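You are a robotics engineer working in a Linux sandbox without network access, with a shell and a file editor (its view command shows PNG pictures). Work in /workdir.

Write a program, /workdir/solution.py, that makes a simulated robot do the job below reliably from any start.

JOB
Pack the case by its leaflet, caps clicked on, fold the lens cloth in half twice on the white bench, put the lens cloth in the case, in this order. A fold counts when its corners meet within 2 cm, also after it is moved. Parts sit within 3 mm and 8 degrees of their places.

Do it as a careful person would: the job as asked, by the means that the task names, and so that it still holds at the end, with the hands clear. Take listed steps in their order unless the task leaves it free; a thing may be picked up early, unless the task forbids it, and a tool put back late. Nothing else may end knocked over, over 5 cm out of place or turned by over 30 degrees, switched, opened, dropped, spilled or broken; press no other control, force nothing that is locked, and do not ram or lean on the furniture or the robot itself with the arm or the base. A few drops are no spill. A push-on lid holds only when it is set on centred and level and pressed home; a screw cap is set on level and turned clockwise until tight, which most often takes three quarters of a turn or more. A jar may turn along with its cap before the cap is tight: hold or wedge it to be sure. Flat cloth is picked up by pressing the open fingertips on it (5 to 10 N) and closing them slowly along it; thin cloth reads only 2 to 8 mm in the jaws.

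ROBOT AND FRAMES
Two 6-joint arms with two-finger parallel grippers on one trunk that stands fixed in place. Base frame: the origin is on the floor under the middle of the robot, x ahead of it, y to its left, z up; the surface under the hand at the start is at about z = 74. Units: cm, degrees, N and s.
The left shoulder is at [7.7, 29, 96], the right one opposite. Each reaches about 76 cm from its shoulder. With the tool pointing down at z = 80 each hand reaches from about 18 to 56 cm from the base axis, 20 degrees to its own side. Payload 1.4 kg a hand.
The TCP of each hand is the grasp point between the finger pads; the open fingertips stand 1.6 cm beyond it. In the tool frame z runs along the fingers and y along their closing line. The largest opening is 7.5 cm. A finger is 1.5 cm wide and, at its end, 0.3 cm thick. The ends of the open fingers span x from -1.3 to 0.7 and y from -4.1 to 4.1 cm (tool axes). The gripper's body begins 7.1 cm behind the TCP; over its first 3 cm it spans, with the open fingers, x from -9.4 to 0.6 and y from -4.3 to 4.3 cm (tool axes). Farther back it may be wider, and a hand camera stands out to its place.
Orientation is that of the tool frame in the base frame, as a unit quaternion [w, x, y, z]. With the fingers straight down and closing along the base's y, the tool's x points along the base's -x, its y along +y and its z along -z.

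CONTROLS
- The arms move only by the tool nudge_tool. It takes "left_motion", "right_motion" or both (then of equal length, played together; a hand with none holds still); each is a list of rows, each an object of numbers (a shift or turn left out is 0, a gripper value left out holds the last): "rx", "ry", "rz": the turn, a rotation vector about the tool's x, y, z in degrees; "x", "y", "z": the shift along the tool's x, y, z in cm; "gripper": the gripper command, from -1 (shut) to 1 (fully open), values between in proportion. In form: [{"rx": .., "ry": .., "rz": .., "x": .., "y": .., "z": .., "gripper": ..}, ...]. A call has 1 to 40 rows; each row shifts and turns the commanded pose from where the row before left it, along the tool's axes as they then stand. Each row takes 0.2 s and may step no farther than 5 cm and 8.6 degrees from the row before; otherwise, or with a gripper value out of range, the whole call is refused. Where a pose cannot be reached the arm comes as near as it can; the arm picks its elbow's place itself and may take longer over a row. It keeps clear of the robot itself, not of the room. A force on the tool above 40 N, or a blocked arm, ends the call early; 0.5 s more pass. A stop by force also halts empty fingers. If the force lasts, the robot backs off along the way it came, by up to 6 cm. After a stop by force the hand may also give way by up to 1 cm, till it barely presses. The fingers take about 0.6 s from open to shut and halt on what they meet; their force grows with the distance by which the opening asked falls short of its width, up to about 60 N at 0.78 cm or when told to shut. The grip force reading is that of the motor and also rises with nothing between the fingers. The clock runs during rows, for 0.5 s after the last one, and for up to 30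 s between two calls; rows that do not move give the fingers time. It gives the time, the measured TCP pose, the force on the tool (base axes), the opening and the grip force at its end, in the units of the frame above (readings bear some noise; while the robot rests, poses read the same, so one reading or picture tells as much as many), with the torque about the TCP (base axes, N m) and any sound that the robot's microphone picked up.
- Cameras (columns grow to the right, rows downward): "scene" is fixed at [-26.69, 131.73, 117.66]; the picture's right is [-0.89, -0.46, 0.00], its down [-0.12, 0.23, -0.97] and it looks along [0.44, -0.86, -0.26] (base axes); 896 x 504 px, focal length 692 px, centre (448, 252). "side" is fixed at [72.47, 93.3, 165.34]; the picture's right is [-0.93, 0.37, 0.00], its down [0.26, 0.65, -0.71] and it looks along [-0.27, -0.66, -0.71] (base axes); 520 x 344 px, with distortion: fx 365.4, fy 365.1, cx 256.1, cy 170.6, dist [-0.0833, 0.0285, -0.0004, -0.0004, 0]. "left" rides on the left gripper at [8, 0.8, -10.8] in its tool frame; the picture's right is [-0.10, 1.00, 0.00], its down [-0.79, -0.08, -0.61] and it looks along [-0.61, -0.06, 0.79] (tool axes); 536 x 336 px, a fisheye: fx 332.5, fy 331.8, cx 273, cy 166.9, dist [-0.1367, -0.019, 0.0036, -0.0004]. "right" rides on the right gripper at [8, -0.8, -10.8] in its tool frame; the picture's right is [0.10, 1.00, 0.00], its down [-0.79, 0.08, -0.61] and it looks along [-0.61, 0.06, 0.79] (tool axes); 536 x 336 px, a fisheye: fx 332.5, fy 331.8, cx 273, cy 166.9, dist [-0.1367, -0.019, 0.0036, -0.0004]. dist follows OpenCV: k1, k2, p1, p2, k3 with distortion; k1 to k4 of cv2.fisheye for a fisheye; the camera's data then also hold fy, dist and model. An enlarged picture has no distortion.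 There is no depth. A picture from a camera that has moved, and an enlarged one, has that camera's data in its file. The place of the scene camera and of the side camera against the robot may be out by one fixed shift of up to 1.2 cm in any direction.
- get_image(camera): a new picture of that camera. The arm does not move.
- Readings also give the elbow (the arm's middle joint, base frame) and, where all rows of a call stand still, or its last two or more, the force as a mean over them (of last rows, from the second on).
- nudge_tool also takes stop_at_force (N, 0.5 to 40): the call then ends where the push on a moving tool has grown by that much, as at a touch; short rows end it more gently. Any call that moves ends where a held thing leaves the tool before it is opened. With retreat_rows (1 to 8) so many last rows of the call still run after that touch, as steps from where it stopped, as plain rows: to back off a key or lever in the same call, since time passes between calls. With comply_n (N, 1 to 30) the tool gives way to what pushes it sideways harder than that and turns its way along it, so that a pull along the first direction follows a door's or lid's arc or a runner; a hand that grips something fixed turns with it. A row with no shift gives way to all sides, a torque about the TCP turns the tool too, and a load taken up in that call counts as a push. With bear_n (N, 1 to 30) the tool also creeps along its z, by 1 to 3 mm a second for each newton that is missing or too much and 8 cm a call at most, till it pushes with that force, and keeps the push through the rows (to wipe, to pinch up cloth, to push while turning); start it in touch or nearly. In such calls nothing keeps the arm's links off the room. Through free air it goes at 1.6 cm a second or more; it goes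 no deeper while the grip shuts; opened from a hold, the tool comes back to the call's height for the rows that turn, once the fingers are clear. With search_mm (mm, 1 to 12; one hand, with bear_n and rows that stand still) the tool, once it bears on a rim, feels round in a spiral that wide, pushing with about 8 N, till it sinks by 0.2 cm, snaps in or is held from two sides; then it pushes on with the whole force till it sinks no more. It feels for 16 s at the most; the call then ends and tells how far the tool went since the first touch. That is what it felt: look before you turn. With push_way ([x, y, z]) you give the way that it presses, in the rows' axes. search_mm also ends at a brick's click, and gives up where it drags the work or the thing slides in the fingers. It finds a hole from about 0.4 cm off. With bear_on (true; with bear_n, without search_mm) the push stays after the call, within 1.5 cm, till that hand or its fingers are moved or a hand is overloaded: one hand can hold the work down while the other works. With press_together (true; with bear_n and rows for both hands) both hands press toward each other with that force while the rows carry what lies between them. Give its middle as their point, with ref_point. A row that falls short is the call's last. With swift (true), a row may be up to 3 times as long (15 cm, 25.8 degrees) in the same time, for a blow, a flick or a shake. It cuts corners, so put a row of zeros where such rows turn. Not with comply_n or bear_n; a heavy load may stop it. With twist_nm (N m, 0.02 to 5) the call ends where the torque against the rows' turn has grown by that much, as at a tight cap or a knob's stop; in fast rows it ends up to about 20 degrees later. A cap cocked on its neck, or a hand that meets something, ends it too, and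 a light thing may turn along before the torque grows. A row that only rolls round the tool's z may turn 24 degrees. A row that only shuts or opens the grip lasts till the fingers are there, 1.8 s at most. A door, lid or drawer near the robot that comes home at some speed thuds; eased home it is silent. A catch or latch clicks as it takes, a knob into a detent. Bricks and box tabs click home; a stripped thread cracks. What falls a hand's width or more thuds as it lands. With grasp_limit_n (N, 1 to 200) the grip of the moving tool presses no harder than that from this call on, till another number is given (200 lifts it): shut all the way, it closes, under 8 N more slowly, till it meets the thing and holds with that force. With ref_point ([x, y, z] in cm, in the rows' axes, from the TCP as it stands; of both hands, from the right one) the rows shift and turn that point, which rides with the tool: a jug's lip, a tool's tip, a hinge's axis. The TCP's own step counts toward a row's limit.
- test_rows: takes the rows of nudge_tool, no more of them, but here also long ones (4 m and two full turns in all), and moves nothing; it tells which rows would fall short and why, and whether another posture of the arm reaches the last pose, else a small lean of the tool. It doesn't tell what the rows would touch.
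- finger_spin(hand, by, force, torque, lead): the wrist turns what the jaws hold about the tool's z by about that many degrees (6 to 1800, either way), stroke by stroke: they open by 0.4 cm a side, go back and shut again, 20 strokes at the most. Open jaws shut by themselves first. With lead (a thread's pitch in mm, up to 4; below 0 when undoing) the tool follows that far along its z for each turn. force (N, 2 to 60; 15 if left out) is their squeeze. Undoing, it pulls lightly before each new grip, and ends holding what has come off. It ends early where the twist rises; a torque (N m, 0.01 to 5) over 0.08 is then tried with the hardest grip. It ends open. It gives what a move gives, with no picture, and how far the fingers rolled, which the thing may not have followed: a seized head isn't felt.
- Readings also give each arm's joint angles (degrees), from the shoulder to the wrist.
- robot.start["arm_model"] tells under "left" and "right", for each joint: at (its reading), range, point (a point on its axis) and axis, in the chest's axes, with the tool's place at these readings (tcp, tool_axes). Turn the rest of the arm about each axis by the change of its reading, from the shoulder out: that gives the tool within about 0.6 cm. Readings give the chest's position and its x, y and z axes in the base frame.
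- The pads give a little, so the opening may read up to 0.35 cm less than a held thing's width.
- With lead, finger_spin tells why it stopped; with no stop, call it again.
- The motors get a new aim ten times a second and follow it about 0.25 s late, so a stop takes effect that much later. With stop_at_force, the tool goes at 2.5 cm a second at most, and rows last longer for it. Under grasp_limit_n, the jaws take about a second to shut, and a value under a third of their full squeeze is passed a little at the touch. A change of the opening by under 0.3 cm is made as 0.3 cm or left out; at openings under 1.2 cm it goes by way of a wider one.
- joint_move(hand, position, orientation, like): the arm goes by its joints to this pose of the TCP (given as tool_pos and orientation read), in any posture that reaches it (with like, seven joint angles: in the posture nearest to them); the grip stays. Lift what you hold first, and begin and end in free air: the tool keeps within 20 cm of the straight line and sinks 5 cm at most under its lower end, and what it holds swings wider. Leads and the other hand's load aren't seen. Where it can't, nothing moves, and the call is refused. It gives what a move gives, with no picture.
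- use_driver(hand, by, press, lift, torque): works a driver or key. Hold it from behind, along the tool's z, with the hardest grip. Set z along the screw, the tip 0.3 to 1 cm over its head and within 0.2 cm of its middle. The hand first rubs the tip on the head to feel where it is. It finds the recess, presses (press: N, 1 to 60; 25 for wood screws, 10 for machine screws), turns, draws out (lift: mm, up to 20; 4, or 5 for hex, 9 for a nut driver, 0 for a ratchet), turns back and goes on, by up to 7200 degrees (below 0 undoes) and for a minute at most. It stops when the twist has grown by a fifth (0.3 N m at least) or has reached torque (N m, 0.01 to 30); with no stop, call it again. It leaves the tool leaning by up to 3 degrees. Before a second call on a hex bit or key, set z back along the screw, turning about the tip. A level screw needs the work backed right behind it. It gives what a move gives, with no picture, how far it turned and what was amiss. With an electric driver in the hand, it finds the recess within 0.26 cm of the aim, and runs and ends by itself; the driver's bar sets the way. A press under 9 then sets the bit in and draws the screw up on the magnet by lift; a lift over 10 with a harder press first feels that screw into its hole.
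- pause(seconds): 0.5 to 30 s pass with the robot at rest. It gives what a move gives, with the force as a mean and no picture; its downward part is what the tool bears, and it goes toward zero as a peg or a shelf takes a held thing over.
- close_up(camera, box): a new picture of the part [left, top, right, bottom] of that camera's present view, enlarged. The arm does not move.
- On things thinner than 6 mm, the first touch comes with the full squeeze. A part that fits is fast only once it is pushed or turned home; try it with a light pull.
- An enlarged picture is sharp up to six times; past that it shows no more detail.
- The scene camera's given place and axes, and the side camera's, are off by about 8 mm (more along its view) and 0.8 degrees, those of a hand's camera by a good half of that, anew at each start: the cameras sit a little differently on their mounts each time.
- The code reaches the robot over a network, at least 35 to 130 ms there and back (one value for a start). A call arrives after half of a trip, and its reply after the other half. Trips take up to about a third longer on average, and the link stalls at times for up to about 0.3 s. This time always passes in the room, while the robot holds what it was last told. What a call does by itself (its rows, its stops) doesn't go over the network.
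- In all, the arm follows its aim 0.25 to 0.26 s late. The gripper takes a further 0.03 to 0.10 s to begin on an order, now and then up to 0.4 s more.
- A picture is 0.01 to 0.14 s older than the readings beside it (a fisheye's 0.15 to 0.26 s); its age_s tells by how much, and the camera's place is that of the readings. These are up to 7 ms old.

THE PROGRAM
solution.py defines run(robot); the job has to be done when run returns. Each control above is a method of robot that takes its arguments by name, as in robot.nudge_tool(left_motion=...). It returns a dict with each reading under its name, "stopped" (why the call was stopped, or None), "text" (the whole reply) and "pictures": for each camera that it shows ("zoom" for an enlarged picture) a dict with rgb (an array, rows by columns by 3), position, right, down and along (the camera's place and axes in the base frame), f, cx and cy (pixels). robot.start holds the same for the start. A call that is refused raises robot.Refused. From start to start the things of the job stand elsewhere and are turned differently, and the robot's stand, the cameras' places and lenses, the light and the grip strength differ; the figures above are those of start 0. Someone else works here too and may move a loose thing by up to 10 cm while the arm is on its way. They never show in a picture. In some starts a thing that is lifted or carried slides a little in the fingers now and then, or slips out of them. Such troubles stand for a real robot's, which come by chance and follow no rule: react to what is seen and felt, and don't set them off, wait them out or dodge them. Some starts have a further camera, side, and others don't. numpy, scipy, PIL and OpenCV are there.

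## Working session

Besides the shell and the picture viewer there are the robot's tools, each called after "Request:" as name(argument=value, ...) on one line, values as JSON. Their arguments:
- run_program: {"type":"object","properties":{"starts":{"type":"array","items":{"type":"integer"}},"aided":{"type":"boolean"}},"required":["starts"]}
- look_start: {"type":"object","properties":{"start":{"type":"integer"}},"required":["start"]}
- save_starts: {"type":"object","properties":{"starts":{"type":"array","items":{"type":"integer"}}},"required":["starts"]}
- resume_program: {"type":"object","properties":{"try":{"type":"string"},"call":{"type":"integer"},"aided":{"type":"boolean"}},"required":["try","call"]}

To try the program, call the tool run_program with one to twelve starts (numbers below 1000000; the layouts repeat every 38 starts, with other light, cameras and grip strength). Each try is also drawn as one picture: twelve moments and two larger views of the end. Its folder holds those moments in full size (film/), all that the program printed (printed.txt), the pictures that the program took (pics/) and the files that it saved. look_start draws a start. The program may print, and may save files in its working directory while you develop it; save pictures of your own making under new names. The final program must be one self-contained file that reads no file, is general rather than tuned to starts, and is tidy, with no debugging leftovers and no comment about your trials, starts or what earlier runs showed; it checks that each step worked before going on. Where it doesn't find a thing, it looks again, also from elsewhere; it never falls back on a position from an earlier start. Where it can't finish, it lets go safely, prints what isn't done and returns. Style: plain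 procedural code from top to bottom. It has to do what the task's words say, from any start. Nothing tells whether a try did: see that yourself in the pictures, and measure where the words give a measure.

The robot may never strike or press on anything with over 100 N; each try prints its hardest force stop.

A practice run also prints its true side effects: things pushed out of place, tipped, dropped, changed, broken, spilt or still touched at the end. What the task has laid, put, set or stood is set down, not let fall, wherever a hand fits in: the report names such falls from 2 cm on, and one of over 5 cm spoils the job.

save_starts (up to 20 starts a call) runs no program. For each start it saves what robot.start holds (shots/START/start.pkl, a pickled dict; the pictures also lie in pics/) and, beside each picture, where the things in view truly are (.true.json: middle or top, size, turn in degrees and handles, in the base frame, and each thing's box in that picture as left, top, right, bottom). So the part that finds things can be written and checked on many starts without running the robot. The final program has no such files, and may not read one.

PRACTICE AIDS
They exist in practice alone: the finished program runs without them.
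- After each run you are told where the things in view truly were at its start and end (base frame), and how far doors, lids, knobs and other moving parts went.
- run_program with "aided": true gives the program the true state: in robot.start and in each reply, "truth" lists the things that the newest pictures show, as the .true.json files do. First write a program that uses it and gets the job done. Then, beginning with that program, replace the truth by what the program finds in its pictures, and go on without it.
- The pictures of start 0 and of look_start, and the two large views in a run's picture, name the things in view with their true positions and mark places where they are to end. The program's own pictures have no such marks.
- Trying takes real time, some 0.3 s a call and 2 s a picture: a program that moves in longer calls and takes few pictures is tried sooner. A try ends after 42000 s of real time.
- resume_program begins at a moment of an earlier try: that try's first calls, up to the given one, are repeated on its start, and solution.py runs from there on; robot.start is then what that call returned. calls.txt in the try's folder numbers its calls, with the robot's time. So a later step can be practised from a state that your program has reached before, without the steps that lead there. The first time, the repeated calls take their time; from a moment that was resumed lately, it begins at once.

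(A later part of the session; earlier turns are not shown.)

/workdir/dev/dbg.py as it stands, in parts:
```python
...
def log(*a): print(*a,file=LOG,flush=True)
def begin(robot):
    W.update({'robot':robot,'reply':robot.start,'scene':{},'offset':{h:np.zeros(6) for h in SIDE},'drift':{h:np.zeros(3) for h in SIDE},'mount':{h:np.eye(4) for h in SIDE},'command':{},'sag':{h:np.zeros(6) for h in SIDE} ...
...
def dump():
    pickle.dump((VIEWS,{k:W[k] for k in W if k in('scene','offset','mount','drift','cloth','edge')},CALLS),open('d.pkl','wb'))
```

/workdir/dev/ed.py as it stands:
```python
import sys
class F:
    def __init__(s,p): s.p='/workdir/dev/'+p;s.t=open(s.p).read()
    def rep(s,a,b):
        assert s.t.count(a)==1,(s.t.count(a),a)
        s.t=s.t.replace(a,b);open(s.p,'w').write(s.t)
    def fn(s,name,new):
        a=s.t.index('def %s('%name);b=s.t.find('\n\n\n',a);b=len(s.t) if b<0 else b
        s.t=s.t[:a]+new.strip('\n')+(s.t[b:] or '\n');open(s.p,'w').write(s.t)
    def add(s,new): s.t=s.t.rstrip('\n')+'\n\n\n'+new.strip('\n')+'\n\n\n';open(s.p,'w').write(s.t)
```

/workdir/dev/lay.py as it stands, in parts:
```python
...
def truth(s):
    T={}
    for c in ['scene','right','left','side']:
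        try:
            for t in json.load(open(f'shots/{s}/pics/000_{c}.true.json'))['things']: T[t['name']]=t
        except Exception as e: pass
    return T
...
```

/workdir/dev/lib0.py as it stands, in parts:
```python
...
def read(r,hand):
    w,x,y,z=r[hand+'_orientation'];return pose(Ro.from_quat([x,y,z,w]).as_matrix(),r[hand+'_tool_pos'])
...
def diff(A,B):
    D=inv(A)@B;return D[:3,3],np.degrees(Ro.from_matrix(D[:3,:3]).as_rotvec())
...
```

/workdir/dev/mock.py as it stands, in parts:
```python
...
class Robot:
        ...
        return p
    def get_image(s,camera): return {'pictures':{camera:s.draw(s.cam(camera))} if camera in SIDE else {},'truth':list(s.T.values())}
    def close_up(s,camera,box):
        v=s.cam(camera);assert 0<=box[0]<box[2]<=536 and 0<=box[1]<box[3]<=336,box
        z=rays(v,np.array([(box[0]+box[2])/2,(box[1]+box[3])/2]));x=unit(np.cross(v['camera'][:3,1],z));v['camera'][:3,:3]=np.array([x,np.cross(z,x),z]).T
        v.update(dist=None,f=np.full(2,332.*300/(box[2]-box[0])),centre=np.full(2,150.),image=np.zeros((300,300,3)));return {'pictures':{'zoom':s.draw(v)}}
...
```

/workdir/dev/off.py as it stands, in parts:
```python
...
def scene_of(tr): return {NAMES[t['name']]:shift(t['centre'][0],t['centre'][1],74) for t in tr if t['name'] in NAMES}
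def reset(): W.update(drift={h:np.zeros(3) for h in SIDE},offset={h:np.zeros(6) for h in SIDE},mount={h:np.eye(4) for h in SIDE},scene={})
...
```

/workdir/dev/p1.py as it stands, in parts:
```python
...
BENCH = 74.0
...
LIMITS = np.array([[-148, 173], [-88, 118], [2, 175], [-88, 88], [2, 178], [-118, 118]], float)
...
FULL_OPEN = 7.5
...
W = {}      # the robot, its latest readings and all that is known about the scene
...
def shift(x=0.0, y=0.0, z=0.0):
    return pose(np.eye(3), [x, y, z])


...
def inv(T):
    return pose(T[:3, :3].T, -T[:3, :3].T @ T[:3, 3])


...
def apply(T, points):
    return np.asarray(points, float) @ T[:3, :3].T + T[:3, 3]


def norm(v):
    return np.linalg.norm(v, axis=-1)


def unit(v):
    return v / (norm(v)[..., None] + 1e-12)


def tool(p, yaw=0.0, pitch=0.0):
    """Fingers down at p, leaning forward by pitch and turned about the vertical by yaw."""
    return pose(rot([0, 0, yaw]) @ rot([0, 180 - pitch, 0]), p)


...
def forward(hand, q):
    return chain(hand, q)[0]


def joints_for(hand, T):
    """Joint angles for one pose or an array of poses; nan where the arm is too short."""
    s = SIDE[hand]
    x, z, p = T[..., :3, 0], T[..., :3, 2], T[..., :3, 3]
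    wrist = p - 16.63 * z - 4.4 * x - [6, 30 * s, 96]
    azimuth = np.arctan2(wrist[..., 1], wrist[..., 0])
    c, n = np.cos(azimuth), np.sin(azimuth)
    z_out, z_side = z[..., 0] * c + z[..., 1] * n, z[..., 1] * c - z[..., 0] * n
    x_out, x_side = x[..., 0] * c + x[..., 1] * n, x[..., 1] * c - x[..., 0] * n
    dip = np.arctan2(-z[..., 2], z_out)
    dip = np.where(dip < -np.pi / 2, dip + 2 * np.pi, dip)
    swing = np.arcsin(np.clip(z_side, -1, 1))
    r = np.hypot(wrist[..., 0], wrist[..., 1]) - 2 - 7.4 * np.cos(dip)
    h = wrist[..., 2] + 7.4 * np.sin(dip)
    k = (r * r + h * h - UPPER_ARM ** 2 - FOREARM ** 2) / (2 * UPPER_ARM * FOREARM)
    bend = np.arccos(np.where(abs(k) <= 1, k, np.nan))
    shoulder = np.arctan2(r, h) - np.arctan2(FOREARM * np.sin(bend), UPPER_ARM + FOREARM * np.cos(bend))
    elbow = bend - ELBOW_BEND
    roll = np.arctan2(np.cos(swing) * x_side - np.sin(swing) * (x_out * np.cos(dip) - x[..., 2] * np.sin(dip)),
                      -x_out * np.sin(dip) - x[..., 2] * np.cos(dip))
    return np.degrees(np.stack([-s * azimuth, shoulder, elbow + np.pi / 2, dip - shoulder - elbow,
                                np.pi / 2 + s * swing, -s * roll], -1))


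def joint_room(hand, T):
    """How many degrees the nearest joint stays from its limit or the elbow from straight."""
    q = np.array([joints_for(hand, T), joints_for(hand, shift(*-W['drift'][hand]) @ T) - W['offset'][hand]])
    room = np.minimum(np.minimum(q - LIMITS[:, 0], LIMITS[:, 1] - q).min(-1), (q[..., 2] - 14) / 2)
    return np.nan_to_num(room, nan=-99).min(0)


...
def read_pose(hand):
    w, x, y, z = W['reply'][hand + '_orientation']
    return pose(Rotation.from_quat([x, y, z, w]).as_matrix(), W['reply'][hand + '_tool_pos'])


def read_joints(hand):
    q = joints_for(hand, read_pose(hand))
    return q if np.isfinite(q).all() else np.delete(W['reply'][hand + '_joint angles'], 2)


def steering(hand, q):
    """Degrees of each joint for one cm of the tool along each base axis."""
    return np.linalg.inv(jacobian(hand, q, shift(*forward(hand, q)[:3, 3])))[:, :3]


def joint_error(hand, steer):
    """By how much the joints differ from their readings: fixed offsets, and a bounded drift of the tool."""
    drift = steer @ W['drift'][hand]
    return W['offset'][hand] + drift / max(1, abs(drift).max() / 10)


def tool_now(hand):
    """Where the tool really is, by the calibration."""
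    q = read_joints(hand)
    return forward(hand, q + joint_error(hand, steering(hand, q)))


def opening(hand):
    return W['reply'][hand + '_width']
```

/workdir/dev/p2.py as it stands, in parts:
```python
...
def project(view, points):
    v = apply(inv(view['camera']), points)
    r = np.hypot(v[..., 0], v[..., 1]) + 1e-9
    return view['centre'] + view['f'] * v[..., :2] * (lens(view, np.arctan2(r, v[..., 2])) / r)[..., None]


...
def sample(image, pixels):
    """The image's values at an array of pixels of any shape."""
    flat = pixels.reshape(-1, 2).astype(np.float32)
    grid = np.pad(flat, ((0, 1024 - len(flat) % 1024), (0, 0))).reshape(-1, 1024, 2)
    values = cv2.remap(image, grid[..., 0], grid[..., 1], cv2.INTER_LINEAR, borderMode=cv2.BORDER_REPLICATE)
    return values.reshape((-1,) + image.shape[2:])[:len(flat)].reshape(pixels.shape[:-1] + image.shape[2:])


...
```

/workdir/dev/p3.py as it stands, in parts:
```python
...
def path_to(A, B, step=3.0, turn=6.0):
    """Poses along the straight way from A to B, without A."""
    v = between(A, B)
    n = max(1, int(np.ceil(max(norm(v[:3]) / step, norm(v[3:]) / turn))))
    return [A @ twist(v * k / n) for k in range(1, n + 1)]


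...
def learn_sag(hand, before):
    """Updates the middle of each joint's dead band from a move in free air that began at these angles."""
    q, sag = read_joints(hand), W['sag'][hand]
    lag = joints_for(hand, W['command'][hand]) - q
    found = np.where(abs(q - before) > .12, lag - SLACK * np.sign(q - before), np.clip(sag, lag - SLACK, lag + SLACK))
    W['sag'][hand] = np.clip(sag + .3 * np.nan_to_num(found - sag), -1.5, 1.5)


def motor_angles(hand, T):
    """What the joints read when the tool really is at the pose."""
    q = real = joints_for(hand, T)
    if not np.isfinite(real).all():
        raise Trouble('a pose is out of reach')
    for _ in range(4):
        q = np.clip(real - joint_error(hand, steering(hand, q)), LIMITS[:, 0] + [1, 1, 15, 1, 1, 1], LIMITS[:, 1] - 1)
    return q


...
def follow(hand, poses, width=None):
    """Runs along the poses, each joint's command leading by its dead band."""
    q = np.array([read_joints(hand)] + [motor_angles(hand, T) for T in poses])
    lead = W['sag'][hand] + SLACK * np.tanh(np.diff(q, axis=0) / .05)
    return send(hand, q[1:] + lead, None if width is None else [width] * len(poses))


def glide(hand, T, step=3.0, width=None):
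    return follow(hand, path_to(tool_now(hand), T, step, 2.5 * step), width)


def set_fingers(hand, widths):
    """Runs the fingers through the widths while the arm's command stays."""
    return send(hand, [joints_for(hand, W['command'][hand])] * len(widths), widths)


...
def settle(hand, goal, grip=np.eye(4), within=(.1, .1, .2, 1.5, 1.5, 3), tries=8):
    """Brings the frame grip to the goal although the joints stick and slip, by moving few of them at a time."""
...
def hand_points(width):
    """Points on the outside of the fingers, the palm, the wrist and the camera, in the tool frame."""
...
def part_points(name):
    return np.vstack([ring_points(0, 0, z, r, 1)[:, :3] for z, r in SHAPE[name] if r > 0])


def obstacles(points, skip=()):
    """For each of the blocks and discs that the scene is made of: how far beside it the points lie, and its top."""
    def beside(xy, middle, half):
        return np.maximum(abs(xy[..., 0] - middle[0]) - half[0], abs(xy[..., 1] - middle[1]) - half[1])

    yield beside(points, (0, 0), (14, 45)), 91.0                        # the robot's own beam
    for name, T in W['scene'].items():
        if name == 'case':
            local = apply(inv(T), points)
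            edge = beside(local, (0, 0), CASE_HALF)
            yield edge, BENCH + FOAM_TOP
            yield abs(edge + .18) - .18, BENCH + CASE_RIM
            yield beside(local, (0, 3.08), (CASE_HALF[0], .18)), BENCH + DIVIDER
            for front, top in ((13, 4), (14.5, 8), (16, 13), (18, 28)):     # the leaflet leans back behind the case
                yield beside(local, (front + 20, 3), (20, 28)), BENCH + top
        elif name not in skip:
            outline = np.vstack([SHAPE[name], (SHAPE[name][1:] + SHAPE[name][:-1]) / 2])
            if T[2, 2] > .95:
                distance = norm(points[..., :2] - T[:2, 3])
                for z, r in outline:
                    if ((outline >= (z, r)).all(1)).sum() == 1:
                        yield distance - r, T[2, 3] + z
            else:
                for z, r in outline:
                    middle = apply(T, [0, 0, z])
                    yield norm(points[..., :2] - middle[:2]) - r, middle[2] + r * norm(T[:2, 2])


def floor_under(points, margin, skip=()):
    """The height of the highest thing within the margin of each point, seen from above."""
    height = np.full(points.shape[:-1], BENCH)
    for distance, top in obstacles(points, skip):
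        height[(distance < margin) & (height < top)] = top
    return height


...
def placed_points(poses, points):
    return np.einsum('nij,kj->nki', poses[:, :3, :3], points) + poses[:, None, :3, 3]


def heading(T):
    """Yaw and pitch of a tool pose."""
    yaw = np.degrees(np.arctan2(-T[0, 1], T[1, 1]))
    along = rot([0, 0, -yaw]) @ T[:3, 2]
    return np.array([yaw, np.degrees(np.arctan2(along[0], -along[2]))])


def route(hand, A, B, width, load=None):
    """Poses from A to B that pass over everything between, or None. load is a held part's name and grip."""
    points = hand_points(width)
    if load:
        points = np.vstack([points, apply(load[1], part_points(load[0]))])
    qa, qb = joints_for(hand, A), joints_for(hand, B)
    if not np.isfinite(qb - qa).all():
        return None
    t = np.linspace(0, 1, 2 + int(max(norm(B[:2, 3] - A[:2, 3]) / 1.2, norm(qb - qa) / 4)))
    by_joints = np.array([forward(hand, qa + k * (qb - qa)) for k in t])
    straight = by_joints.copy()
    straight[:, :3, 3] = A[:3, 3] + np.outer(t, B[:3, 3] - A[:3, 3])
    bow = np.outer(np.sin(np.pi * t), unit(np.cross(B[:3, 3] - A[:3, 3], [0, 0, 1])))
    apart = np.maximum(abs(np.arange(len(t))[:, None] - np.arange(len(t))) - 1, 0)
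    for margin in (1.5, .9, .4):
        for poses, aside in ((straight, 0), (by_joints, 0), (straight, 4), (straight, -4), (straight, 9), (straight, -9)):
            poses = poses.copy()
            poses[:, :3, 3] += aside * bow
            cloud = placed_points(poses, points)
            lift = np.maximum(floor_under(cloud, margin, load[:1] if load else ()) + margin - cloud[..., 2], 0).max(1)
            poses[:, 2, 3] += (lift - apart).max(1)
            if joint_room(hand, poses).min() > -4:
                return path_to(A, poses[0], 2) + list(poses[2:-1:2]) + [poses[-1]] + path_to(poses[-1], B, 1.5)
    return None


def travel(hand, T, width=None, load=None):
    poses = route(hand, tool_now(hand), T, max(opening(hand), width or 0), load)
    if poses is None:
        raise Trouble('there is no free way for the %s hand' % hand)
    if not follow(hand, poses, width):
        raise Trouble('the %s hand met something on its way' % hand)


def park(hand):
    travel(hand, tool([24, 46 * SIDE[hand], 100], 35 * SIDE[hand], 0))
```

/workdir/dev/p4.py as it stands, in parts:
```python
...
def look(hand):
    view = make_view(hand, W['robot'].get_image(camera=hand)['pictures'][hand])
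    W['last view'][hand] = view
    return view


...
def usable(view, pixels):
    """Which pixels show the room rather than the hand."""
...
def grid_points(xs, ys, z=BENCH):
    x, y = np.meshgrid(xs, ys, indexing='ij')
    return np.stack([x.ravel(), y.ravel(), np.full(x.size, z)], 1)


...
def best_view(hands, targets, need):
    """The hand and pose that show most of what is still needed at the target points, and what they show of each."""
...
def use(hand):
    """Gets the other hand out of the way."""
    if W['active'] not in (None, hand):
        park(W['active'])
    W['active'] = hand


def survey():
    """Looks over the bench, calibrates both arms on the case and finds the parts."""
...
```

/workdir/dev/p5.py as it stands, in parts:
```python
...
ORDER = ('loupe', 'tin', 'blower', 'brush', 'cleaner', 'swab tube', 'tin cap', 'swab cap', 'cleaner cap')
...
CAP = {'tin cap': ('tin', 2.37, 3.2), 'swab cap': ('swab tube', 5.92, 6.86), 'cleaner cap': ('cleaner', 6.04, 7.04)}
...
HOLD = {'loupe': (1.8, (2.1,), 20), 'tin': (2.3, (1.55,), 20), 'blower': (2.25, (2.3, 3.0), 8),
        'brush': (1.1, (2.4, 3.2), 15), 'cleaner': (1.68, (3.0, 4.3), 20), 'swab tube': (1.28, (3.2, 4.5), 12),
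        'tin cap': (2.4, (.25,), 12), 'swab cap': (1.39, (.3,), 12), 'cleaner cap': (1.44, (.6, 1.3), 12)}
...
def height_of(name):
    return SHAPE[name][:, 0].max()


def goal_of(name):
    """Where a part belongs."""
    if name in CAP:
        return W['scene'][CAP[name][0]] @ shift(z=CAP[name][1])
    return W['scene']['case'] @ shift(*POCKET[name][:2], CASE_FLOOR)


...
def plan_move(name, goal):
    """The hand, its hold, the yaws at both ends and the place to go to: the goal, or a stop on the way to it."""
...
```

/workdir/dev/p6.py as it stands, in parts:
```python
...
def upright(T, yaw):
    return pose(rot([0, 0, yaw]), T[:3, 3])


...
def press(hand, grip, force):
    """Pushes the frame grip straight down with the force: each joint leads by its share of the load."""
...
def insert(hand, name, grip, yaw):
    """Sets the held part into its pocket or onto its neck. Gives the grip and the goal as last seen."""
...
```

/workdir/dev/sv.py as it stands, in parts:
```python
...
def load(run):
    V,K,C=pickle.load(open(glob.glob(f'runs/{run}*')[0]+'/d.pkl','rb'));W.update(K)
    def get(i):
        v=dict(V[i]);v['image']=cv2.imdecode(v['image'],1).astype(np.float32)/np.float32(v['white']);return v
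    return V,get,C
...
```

```bash
cd /workdir/dev; python3 - <<'E'
from ed import F
f=F('p1.py')
f.rep('''"""Joint angles for one pose or an array of poses; nan where the arm is too short."""''','''"""Joint angles for one pose or an array of poses; the elbow is past straight where the arm is too short."""''')
f.rep("np.arccos(np.where(abs(k) <= 1, k, np.nan))","np.arccos(np.clip(k, -1, 1))")
f.rep('''shoulder, elbow + np.pi / 2, dip - shoulder - elbow,
                                np.pi / 2 + s * swing, -s * roll], -1))''','''shoulder, elbow + np.pi / 2 - 3 * np.maximum(k - 1, 0),
                                dip - shoulder - elbow, np.pi / 2 + s * swing, -s * roll], -1))''')
f.rep('''    room = np.minimum(np.minimum(q - LIMITS[:, 0], LIMITS[:, 1] - q).min(-1), (q[..., 2] - 14) / 2)
    return np.nan_to_num(room, nan=-99).min(0)''','''    return np.minimum(np.minimum(q - LIMITS[:, 0], LIMITS[:, 1] - q).min(-1), (q[..., 2] - 17) / 2).min(0)''')
f.fn('read_joints','''
def read_joints(hand):
    return joints_for(hand, read_pose(hand))
''')
f=F('p3.py')
f.fn('motor_angles','''
def motor_angles(hand, T):
    """What the joints read when the tool really is at the pose, or as near to it as they go."""
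    low, high = LIMITS[:, 0] + [1, 1, 16, 1, 1, 1], LIMITS[:, 1] - 1
    q = real = np.clip(joints_for(hand, T), low, high)
    for _ in range(4):
        q = np.clip(real - joint_error(hand, steering(hand, q)), low, high)
    return q
''')
f.rep(".3 * np.nan_to_num(found - sag)",".3 * (found - sag)")
f.rep('''    yield beside(points, (0, 0), (14, 45)), 91.0                        # the robot's own beam
''','''    yield beside(points, (0, 0), (17, 45)), 85.5                        # the robot's own beam and shoulders
    yield np.hypot(points[..., 0] - 6.5, abs(points[..., 1]) - 30) - 5.5, 140.0
''')
f.fn('route','''
def route(hand, A, B, width, load=None):
    """Poses from A to B along the lowest and shortest curve that clears everything, or None.

    load is a held part's name and grip.
    """
    points = np.vstack([hand_points(width)] + ([apply(load[1], part_points(load[0]))] if load else []))
    qa, qb = joints_for(hand, A), joints_for(hand, B)
    t = np.linspace(0, 1, 20 + int(max(norm(B[:2, 3] - A[:2, 3]), norm(qb - qa) / 4)))[:, None]
    poses = np.array([forward(hand, q) for q in qa + t * (qb - qa)])
    cloud = placed_points(poses, points) - poses[:, None, :3, 3]
    pulls = np.array([(0, 0)] + [(r * np.cos(a), r * np.sin(a)) for r in (10, 24) for a in np.arange(8) * np.pi / 4])
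    ways = (A[:2, 3] + t * t * (3 - 2 * t) * (B[:2, 3] - A[:2, 3]) + 3 * t * (1 - t) ** 2 * pulls[:, None, None]
            + 3 * t * t * (1 - t) * pulls[:, None]).reshape(-1, len(t), 2)
    run = np.cumsum(norm(np.diff(ways, axis=1, prepend=ways[:, :1])), 1)
    cells = tuple(np.clip((ways[:, :, None, i] + cloud[..., i]) * 2.5 + 250.5, 0, 499).astype(int) for i in (0, 1))
    poses, options = np.tile(poses, (len(ways), 1, 1, 1)), []
    for margin, penalty in ((1.5, 0), (.9, 4), (.4, 10)):
        floor = floor_under(grid_points(*[np.arange(-100, 100, .4)] * 2), margin, load[:1] if load else ())
        need = (floor.reshape(500, 500)[cells] + margin - cloud[..., 2]).max(-1)
        need = np.maximum(need, min(A[2, 3], B[2, 3]))
        need[:, [0, -1]] = np.maximum(need[:, [0, -1]], [A[2, 3], B[2, 3]])
        heights = (need[:, None] - np.maximum(abs(run[..., None] - run[:, None]) - 1.2, 0)).max(-1)
        poses[..., :3, 3] = np.dstack([ways, heights])
        room = joint_room(hand, poses).min(1)
        cost = (penalty + .12 * run[:, -1] + heights.max(1) / 2 + heights.mean(1) / 2 + np.maximum(4 - room, 0) / 2
                + np.where(room > -2, 0, np.inf))
        options.append((cost.min(), poses[cost.argmin()].copy()))
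        if cost.min() < heights.min() + 12:
            break
    cost, poses = min(options, key=lambda option: option[0])
    if np.isinf(cost):
        return None
    poses = np.array([A] + path_to(A, poses[0], .5) + list(poses) + path_to(poses[-1], B, .5))
    rows = np.cumsum(np.maximum(norm(np.diff(poses[:, :3, 3], axis=0)) / (2 if load else 3),
                                abs(np.diff(joints_for(hand, poses), axis=0)).max(1) / 7))
    return list(poses[1:][np.diff(np.floor(rows), prepend=0) > 0]) + [B]
''')
E
cat > t34.py <<'E'
import sys;sys.path.insert(0,'dev')
exec(open('dev/off.py').read());exec(open('dev/p5.py').read()+open('dev/p6.py').read())
from lay import truth
for s in map(int,sys.argv[1:]) if sys.argv[1:] else range(38):
    reset();W['active']=None;W['scene']=scene_of(truth(s).values());out='';t0=time.time()
    for name in ORDER:
        for _ in range(3):
            goal=goal_of(name)
            try: hand,hold,y0,y1,end=plan_move(name,goal)
            except Trouble as e: out+=f' [{name} NOPLAN]';break
            W['active']=hand;over=(height_of(CAP[name][0])-CAP[name][1] if name in CAP else 1.35) if end is goal else 0
            A=shift(z=1.2)@upright(W['scene'][name],y0)@hold;B=shift(z=over+1.2)@upright(end,y1)@hold
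            P=route(hand,A,B,2*HOLD[name][0],(name,inv(hold)))
            out+=f' {hand[0]}{heading(hold)[1]:.0f}'+('' if end is goal else '*')+(f'!{W["dbg"][0]:.1f},{W["dbg"][1]:.1f}' if max(W['dbg'][:2])>.9 else '')+(':NOWAY' if P is None else f':{max(T[2,3] for T in P)-hold[2,3]-74:.0f}/{len(P)}')
            W['scene'][name]=end
            if end is goal: break
    print(s,out,round(time.time()-t0),flush=True)
E
cd ..; export OMP_NUM_THREADS=1; (python3 dev/t34.py $(seq 0 2 37) > /tmp/a.txt &  python3 dev/t34.py $(seq 1 2 37) > /tmp/b.txt; wait); sort -n /tmp/a.txt /tmp/b.txt
```

```text
0  r20:4/8 r28:4/23 r28:4/14 r28:4/11 r35:4/20 r41:4/22 r20:5/13 r41:9/15 r41:10/21 3
1  r20:4/8 r28:4/17 r28:4/17 r35:5/13 r41:6/22 l41:4/19 l20:6/17 l41:10/18 r41:10/18 3
2  r10:4/19 r10:4/18 r10:4/19 r10:5/18 r20:4/15 r20:4/21 r20:6/15 r28:10/17 r20:10/16 4
3  r10:4/13 r28:6/16 r20:4/17 r20:4/17 r28:4/19 r35:5/26 r28:6/11 r35:10/16 r28:10/19 3
4  r10:4/9 r28:6/23 r10:4/20 r20:6/16 r20:4/20 r28:4/17 r20:6/13 r28:9/21 r28:10/16 3
5  r10:4/8 r28:4/21 r20:4/21 r20:6/17 r28:4/17 l35:5/26 l35:6/15 l35:9/18 r28:10/19 4
6  r28:4/18 r28:6/16 r35:4/21 r41:5/14 r46:4/22 r54:6/24 r28:5/11 r54!3.9,0.4:10/19 r46:10/18 5
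7  r10:5/17 r10:4/15 r20:4/16 r20:5/25 r28:4/19 r35:4/18 r20:5/10 r35:10/18 r28:10/21 3
8  r20:5/14 r28:6/12 r28:4/21 l28:5/12 r41:4/19 l41:4/33 r28:6/15 l41:10/19 r41:10/16 3
9  r10:4/18 r28:4/22 r20:4/15 r28:6/21 r35:4/16 r41:4/14 r20:6/11 r41:10/17 r35:10/18 3
10  r28:4/16 r35!0.0,1.1:6/23 r41:4/17 l41:4/14 r50:4/17 r10*:2/7 l50:5/29 l28:6/12 l50:9/20 r50:10/21 6
11  r10:4/18 r28:4/10 r10:4/20 r10:5/17 r20:4/19 r28:4/25 r20:6/16 r28:9/15 r20:10/18 3
12  r20:4/13 r28:6/12 r28:4/21 r28:4/9 r35:4/32 r41:4/15 r20:6/15 r41:9/20 r41:10/20 3
13  r20:4/8 r28:6/20 r28:4/18 l28:5/15 r41:6/23 l41:4/17 l20:6/13 l41:10/20 r41:10/21 3
14  r20:4/9 r28:4/31 r35:4/21 r41:5/12 r46:4/21 r54:5/27 r28:5/14 r54!3.9,0.4:9/16 r46:10/20 5
15  r10:4/14 r10:6/21 r20:6/12 r28:5/11 r35:4/14 r41:4/26 r20:5/15 r41:9/18 r35:10/19 3
16  r10:4/15 r10:6/24 r10:4/19 r10:4/14 r20:4/15 r28:4/19 r20:6/15 r28:10/18 r20:10/20 4
17  r10:4/19 r28:6/23 r10:4/20 r10:5/20 r20:4/20 r20:4/21 r-10:6/18 r28:9/21 r20:10/20 4
18  r10:4/22 r28:4/25 r20:4/17 r28:6/14 r35:4/20 r41:4/19 r20:6/13 r41:10/19 r35:10/22 3
19  r10:4/16 r28:6/15 r10:4/19 r10:5/13 r20:4/16 r20:4/12 r20:6/12 r20:9/19 r20:10/24 4
20  r10:4/14 r10:6/22 r10:4/23 r20:6/14 r20:6/29 r28:4/20 r20:6/19 r28:9/25 r28:10/19 3
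21  r10:4/21 r28:4/23 r10:4/14 r10:6/18 r20:4/18 r20:4/19 r-10:5/14 r20:9/17 r20:10/21 4
22  r10:4/19 r10:4/30 r10:4/17 r10:5/13 r20:4/19 r28:4/26 r20:6/14 r28:9/19 r20:10/20 3
23  r20:4/9 r28:6/26 r28:4/15 r28:5/14 r35:4/19 r41:5/27 r20:5/13 r41:9/19 r41:10/16 4
24  r10:4/13 r20:6/21 r20:4/19 r28:4/10 r35:4/15 l35:4/15 l20:6/14 l35:9/20 r35:10/20 4
25  r20:4/20 r28:6/19 r35:4/14 r41:5/12 r46:6/20 r54:4/18 r28:6/13 r54!3.9,0.4:10/17 r46:10/16 5
26  r10:4/17 r10:4/19 r10:6/13 r10:4/10 r10:4/19 r0:4/27 r20:6/14 r20:10/14 r10:10/20 3
27  r10:4/20 r28:6/17 r20:4/22 r28:4/10 r35:4/20 l35:4/19 l20:6/14 l35:9/19 r35:10/22 4
28  r10:4/10 r10:6/23 r10:4/15 r10:5/23 r10:4/15 r20:4/20 r20:5/14 r20:9/15 r0:10/23 4
29  r10:4/8 l28:9/23 r10:4/19 r20:5/21 r20:4/22 r28:4/26 r28:6/14 r28:9/21 r28:10/22 4
30  r10:4/10 r10:4/23 r10:4/19 r10:6/14 r20:4/20 r28:4/27 r20:5/12 r28:9/20 r20:10/15 3
31  r20:4/16 r28:6/24 r28:4/16 r28:5/17 r41:4/19 r41:4/19 r20:6/15 r41:10/16 r41:10/21 3
32  r20:4/16 r28:6/21 r35:4/15 r41:5/14 r46:6/21 r54:5/28 r28:6/12 r54!3.9,0.4:10/21 r46:10/16 6
33  r10:4/16 r10:6/22 r20:4/12 r20:5/12 r28:4/20 r35:5/34 r20:6/13 r35:9/20 r35:10/19 3
34  r10:4/21 r10:6/24 r20:4/15 r28:5/12 r35:4/18 r41:4/20 r20:6/13 r41:10/17 r35:10/20 3
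35  r10:4/10 r10:6/23 r10:4/20 r20:4/14 r20:4/18 r28:4/16 r20:6/17 r28:9/20 r28:10/20 3
36  r10:4/9 r28:4/17 r10:4/19 r35:4/8 r20:4/22 r28:10/25 r20:6/13 r28:9/19 r28:10/19 4
37  r0:4/12 r10:4/23 r10:4/21 r10:6/23 r10:4/18 r20:4/20 r20:6/14 r20:9/17 r10:10/19 4
```

```bash
cd /workdir/dev; cat c0.py; cat > p7.py <<'E'
# ---------------------------------------------------------------- the cloth

CELL = .25
MAP_X, MAP_Y = np.arange(10, 95, CELL), np.arange(-55, 75, CELL)


def top_view(views, z=BENCH + .15):
    """The bench seen from above, put together from the views, and where any of them shows it."""
    places = grid_points(MAP_X, MAP_Y, z)
    total, sight = np.zeros((len(places), 3)), np.zeros(len(places))
    for view in views:
        pixels, eye = project(view, places), view['camera'][:3, 3] - places
        weight = usable(view, pixels) * (30 * eye[:, 2] / norm(eye) ** 2) ** 6
        total += sample(view['image'], pixels) * weight[:, None]
        sight += weight
    return (total / (sight[:, None] + 1e-12)).reshape(len(MAP_X), len(MAP_Y), 3), sight.reshape(len(MAP_X), -1) > .003


def cloth_outline(views):
    """Points around the largest yellow patch, and the share of them that border on something seen."""
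    image, seen = top_view(views)
    red, green, blue = image.transpose(2, 0, 1)
    yellow = (seen & (blue < .75 * green) & (green > .74 * red) & (red > .97 * green) & (red > .3)).astype(np.uint8)
    contours = cv2.findContours(cv2.morphologyEx(yellow, cv2.MORPH_OPEN, np.ones((3, 3))), cv2.RETR_EXTERNAL,
                                cv2.CHAIN_APPROX_NONE)[0]
    if not contours:
        return np.zeros((0, 2)), 0
    columns, rows = max(contours, key=cv2.contourArea)[:, 0].T
    return np.c_[MAP_X[rows], MAP_Y[columns]], cv2.erode(seen.astype(np.uint8), np.ones((5, 5)))[rows, columns].mean()


def rectangle(outline):
    """Corners of the smallest rectangle around the points, in order."""
    return cv2.boxPoints(cv2.minAreaRect(outline.astype(np.float32))).astype(float)


def see_cloth(hand, around):
    """Looks at the cloth, which is thought to lie within these corners, till all of its outline is seen."""
    views = []
    targets = np.c_[np.vstack([around, (around + np.roll(around, 1, 0)) / 2]), np.full(8, BENCH)]
    need = np.ones(8)
    for _ in range(4):
        _, T, worth = best_view([hand], targets, need)
        use(hand)
        travel(hand, T, FULL_OPEN)
        views.append(look(hand))
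        need = need * (1 - worth)
        outline, whole = cloth_outline(views)
        if whole > .99:
            break
    return outline, views


def pinch(hand, place, yaw, pitch, width, force=7):
    """Presses the open fingertips on the cloth at the place and closes them along it."""
    tip = shift(.7 * np.sign(pitch), 0, 1.6)
    down = tool([*place, BENCH], yaw, pitch) @ inv(tip)
    travel(hand, shift(z=2) @ down, width)
    settle(hand, shift(z=1) @ down, within=(.2, .2, .4, 1, 1, 3))
    glide(hand, shift(z=-.2) @ down, .4)
    for _ in range(3):
        height = tool_now(hand)[2, 3]
        press(hand, tip, force)
        if height - tool_now(hand)[2, 3] < .6:
            break
    W['squeeze'][hand] = 200
    set_fingers(hand, np.r_[np.arange(width, 0, -.35), 0, 0])
    press(hand, tip, 0)
    return opening(hand) > .08


E
cat > x7.py <<'E'
START=int(os.getcwd().split('start')[-1]) if 'start' in os.getcwd() else 0
def snap(tag,cam='scene'):
    r=W['robot'].get_image(camera=cam);t=[t for t in r.get('truth',[]) if t['name']=='lens cloth']
    if t:
        c=np.array(t[0]['own_corners']);log(tag,'own',c.round(1).tolist(),'open',t[0]['lies_open'],'top',t[0]['top_z'],'gaps',np.array([norm(c[i]-c[i-1]) for i in range(4)]).round(1))
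        if cam=='scene':
            b=t[0]['box'];u,v=(b[0]+b[2])//2,(b[1]+b[3])//2-15;u=int(np.clip(u,130,766));v=int(np.clip(v,80,424))
            z=W['robot'].close_up(camera=cam,box=[u-130,v-80,u+130,v+80]);cv2.imwrite(f'z{len(glob.glob("z*.png")):02d}_{tag}.png',z['pictures']['zoom']['rgb'][...,::-1])
import glob
def topdump(tag,views,outline):
    im,seen=top_view(views);im=(im[...,::-1]*190).clip(0,255).astype(np.uint8);c=outline.mean(0);i,j=int((c[0]-10)/CELL),int((c[1]+55)/CELL)
    im=np.pad(im,((90,90),(90,90),(0,0)))[i:i+180,j:j+180][::-1,::-1];cv2.imwrite(f'z{len(glob.glob("z*.png")):02d}_{tag}.png',cv2.resize(im,None,fx=2,fy=2))
    R=rectangle(outline);log(tag,'rect',R.round(1).tolist(),norm(R[0]-R[1]).round(1),norm(R[1]-R[2]).round(1),len(views))
def run(robot):
    begin(robot);hand='left';var=START//38
    try:
        views=survey();o,whole=cloth_outline(views);log('survey outline',whole)
        o,views=see_cloth(hand,rectangle(o));R=rectangle(o);topdump('flat',views,o);snap('flat')
        mids=(R+np.roll(R,1,0))/2;a=mids[mids[:,1].argmax()];b=mids[mids[:,1].argmin()];d=unit(b-a);L=norm(b-a)
        yaw=np.degrees(np.arctan2(d[1],d[0]))+90
        across,w,inset,H=[(1,3,2,9),(0,3,1.1,9),(1,3,.5,9),(1,4,2.5,13)][var]
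        y=yaw if across else yaw-90
        log('pinch',pinch(hand,a+d*inset,y,0,w),opening(hand));snap('pinched')
        T=tool_now(hand);P=[]
        for t in np.linspace(0,np.pi,25)[1:]:
            p=a+d*(inset+(L-2*inset)*(1-np.cos(t))/2);P.append(tool([*p,BENCH+1.6+H*np.sin(t)+1.2*t/np.pi],y,0))
        for k in range(3): follow(hand,P[8*k:8*k+8]);log('w',opening(hand));snap(f'arc{k}')
        set_fingers(hand,[1,2,3,3]);snap('open');glide(hand,shift(z=6)@tool_now(hand),1)
        o,views=see_cloth(hand,R);topdump('fold',views,o);snap('end')
    except Exception: log(traceback.format_exc());print('FAILED',traceback.format_exc()[-150:])
    dump()
E
cat > zv.py <<'E'
"""python3 dev/zv.py H pattern... : rows of z*.png, one or more per run"""
import sys,glob,cv2,numpy as np
H=int(sys.argv[1]);rows=[]
for pat in sys.argv[2:]:
    run,_,sel=pat.partition(':');fs=sorted(glob.glob(f'/workdir/runs/{run}/z*.png'));fs=[fs[int(i)] for i in sel.split(',')] if sel else fs
    rows.append([])
    for f in fs:
        im=cv2.imread(f);im=cv2.resize(im,None,fx=H/im.shape[0],fy=H/im.shape[0],interpolation=cv2.INTER_AREA)
        cv2.putText(im,f.split('/')[-1][:-4],(3,12),0,.45,(0,0,255),1)
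        if sum(i.shape[1] for i in rows[-1])+im.shape[1]>1900: rows.append([])
        rows[-1].append(im)
w=max(sum(i.shape[1] for i in r) for r in rows if r)
cv2.imwrite('/workdir/v/a.png',np.vstack([np.pad(np.hstack(r),((0,0),(0,w-sum(i.shape[1] for i in r)),(0,0))) for r in rows if r]))
E
./mk.sh p1.py p2.py p3.py p4.py p5.py p6.py p7.py dbg.py x7.py; sed -i "s/    def get_image(s,camera): return {'pictures':{camera:s.draw(s.cam(camera))} if camera in SIDE else {},'truth':list(s.T.values())}/    def get_image(s,camera): return {'pictures':{camera:s.draw(s.cam(camera))} if camera in SIDE else {},'truth':[]}/" mock.py; python3 mock.py 4; tail -15 /tmp/mock/log.txt
```

```text
def cloth(tag=''):
    r=S['robot'].get_image(camera='scene')
    for t in r['truth']:
        if t['name']=='lens cloth': print(tag,t['centre'],t['own_corners'],t['top_z'],t['lies_open']);return t
def pinch(h,T,w=4.0,f=7,n=8,shots=False):
    g=w/3.75-1
    up=pose(np.eye(3),[0,0,1.0])
    go(h,up@up@up@up@T,grip=g);go(h,T,step=1);show(h,'above')
    r=play(h,[S[h]]*10,bear_n=f);show(h,'bear')
    if shots: zoom('scene',T[:3,3],7);S['robot'].get_image(camera=h)
    rows=[{'gripper':float(a)} for a in np.linspace(g,-1,n+1)[1:]]+[{}]*2
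    S['r']=r=S['robot'].nudge_tool(**{h+'_motion':rows},bear_n=f);show(h,'shut');print([l for l in r['text'].split('\n') if not l.startswith(('left','right','chest','time'))])
    if shots: zoom('scene',T[:3,3],7);S['robot'].get_image(camera=h)
MOCK 4 done 36 calls 93 s sim 28 s real
survey outline 0.6494252873563219
flat rect [[32.7, 12.1], [61.0, 11.5], [61.7, 39.5], [33.4, 40.2]] 28.3 28.1 4
   settle True 1 [ 0.04  0.01  0.07  0.07 -0.39  0.  ]
pinch False 0.0
w 0.0
w 0.0
w 0.0
fold rect [[32.8, 12.1], [61.1, 11.6], [61.5, 39.9], [33.3, 40.4]] 28.2 28.3 2
```

```bash
cd /workdir; ls; ls dev; wc -l dev/p*.py dev/x7.py dev/dbg.py; cat dev/p7.py; cat dev/x7.py
```

```text
__pycache__
dev
pics
runs
shots
solution.py
start0
summ.txt
v
c0.py
cal.pkl
dbg.py
e1.py
e2.py
e3.py
e4.py
e5.py
ed.py
g1.py
g2.py
k1.py
lay.py
lib0.py
mk.sh
mock.py
mont.py
off.py
p1.py
p2.py
p3.py
p4.py
p5.py
p6.py
p7.py
r1.py
r2.py
sight.pkl
sight2.pkl
summ.py
sv.py
t1.py
t10.py
t11.py
t12.py
t13.py
t14.py
t15.py
t16.py
t17.py
t18.py
t19.py
t2.py
t20.py
t21.py
t22.py
t23.py
t24.py
t25.py
t26.py
t27.py
t28.py
t29.py
t3.py
t30.py
t31.py
t32.py
t33.py
t34.py
t4.py
t5.py
t6.py
t7.py
t8.py
t9.py
vis0.py
x1.py
x2.py
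x3.py
x4.py
x5.py
x6.py
x7.py
zv.py
  189 dev/p1.py
  244 dev/p2.py
  238 dev/p3.py
  260 dev/p4.py
   70 dev/p5.py
  185 dev/p6.py
   71 dev/p7.py
   31 dev/x7.py
   42 dev/dbg.py
 1330 total
# ---------------------------------------------------------------- the cloth

CELL = .25
MAP_X, MAP_Y = np.arange(10, 95, CELL), np.arange(-55, 75, CELL)


def top_view(views, z=BENCH + .15):
    """The bench seen from above, put together from the views, and where any of them shows it."""
    places = grid_points(MAP_X, MAP_Y, z)
    total, sight = np.zeros((len(places), 3)), np.zeros(len(places))
    for view in views:
        pixels, eye = project(view, places), view['camera'][:3, 3] - places
        weight = usable(view, pixels) * (30 * eye[:, 2] / norm(eye) ** 2) ** 6
        total += sample(view['image'], pixels) * weight[:, None]
        sight += weight
    return (total / (sight[:, None] + 1e-12)).reshape(len(MAP_X), len(MAP_Y), 3), sight.reshape(len(MAP_X), -1) > .003


def cloth_outline(views):
    """Points around the largest yellow patch, and the share of them that border on something seen."""
    image, seen = top_view(views)
    red, green, blue = image.transpose(2, 0, 1)
    yellow = (seen & (blue < .75 * green) & (green > .74 * red) & (red > .97 * green) & (red > .3)).astype(np.uint8)
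    contours = cv2.findContours(cv2.morphologyEx(yellow, cv2.MORPH_OPEN, np.ones((3, 3))), cv2.RETR_EXTERNAL,
                                cv2.CHAIN_APPROX_NONE)[0]
    if not contours:
        return np.zeros((0, 2)), 0
    columns, rows = max(contours, key=cv2.contourArea)[:, 0].T
    return np.c_[MAP_X[rows], MAP_Y[columns]], cv2.erode(seen.astype(np.uint8), np.ones((5, 5)))[rows, columns].mean()


def rectangle(outline):
    """Corners of the smallest rectangle around the points, in order."""
    return cv2.boxPoints(cv2.minAreaRect(outline.astype(np.float32))).astype(float)


def see_cloth(hand, around):
    """Looks at the cloth, which is thought to lie within these corners, till all of its outline is seen."""
    views = []
    targets = np.c_[np.vstack([around, (around + np.roll(around, 1, 0)) / 2]), np.full(8, BENCH)]
    need = np.ones(8)
    for _ in range(4):
        _, T, worth = best_view([hand], targets, need)
        use(hand)
        travel(hand, T, FULL_OPEN)
        views.append(look(hand))
        need = need * (1 - worth)
        outline, whole = cloth_outline(views)
        if whole > .99:
            break
    return outline, views


def pinch(hand, place, yaw, pitch, width, force=7):
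    """Presses the open fingertips on the cloth at the place and closes them along it."""
    tip = shift(.7 * np.sign(pitch), 0, 1.6)
    down = tool([*place, BENCH], yaw, pitch) @ inv(tip)
    travel(hand, shift(z=2) @ down, width)
    settle(hand, shift(z=1) @ down, within=(.2, .2, .4, 1, 1, 3))
    glide(hand, shift(z=-.2) @ down, .4)
    for _ in range(3):
        height = tool_now(hand)[2, 3]
        press(hand, tip, force)
        if height - tool_now(hand)[2, 3] < .6:
            break
    W['squeeze'][hand] = 200
    set_fingers(hand, np.r_[np.arange(width, 0, -.35), 0, 0])
    press(hand, tip, 0)
    return opening(hand) > .08


START=int(os.getcwd().split('start')[-1]) if 'start' in os.getcwd() else 0
def snap(tag,cam='scene'):
    r=W['robot'].get_image(camera=cam);t=[t for t in r.get('truth',[]) if t['name']=='lens cloth']
    if t:
        c=np.array(t[0]['own_corners']);log(tag,'own',c.round(1).tolist(),'open',t[0]['lies_open'],'top',t[0]['top_z'],'gaps',np.array([norm(c[i]-c[i-1]) for i in range(4)]).round(1))
        if cam=='scene':
            b=t[0]['box'];u,v=(b[0]+b[2])//2,(b[1]+b[3])//2-15;u=int(np.clip(u,130,766));v=int(np.clip(v,80,424))
            z=W['robot'].close_up(camera=cam,box=[u-130,v-80,u+130,v+80]);cv2.imwrite(f'z{len(glob.glob("z*.png")):02d}_{tag}.png',z['pictures']['zoom']['rgb'][...,::-1])
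import glob
def topdump(tag,views,outline):
    im,seen=top_view(views);im=(im[...,::-1]*190).clip(0,255).astype(np.uint8);c=outline.mean(0);i,j=int((c[0]-10)/CELL),int((c[1]+55)/CELL)
    im=np.pad(im,((90,90),(90,90),(0,0)))[i:i+180,j:j+180][::-1,::-1];cv2.imwrite(f'z{len(glob.glob("z*.png")):02d}_{tag}.png',cv2.resize(im,None,fx=2,fy=2))
    R=rectangle(outline);log(tag,'rect',R.round(1).tolist(),norm(R[0]-R[1]).round(1),norm(R[1]-R[2]).round(1),len(views))
def run(robot):
    begin(robot);hand='left';var=START//38
    try:
        views=survey();o,whole=cloth_outline(views);log('survey outline',whole)
        o,views=see_cloth(hand,rectangle(o));R=rectangle(o);topdump('flat',views,o);snap('flat')
        mids=(R+np.roll(R,1,0))/2;a=mids[mids[:,1].argmax()];b=mids[mids[:,1].argmin()];d=unit(b-a);L=norm(b-a)
        yaw=np.degrees(np.arctan2(d[1],d[0]))+90
        across,w,inset,H=[(1,3,2,9),(0,3,1.1,9),(1,3,.5,9),(1,4,2.5,13)][var]
        y=yaw if across else yaw-90
        log('pinch',pinch(hand,a+d*inset,y,0,w),opening(hand));snap('pinched')
        T=tool_now(hand);P=[]
        for t in np.linspace(0,np.pi,25)[1:]:
            p=a+d*(inset+(L-2*inset)*(1-np.cos(t))/2);P.append(tool([*p,BENCH+1.6+H*np.sin(t)+1.2*t/np.pi],y,0))
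        for k in range(3): follow(hand,P[8*k:8*k+8]);log('w',opening(hand));snap(f'arc{k}')
        set_fingers(hand,[1,2,3,3]);snap('open');glide(hand,shift(z=6)@tool_now(hand),1)
        o,views=see_cloth(hand,R);topdump('fold',views,o);snap('end')
    except Exception: log(traceback.format_exc());print('FAILED',traceback.format_exc()[-150:])
    dump()
```

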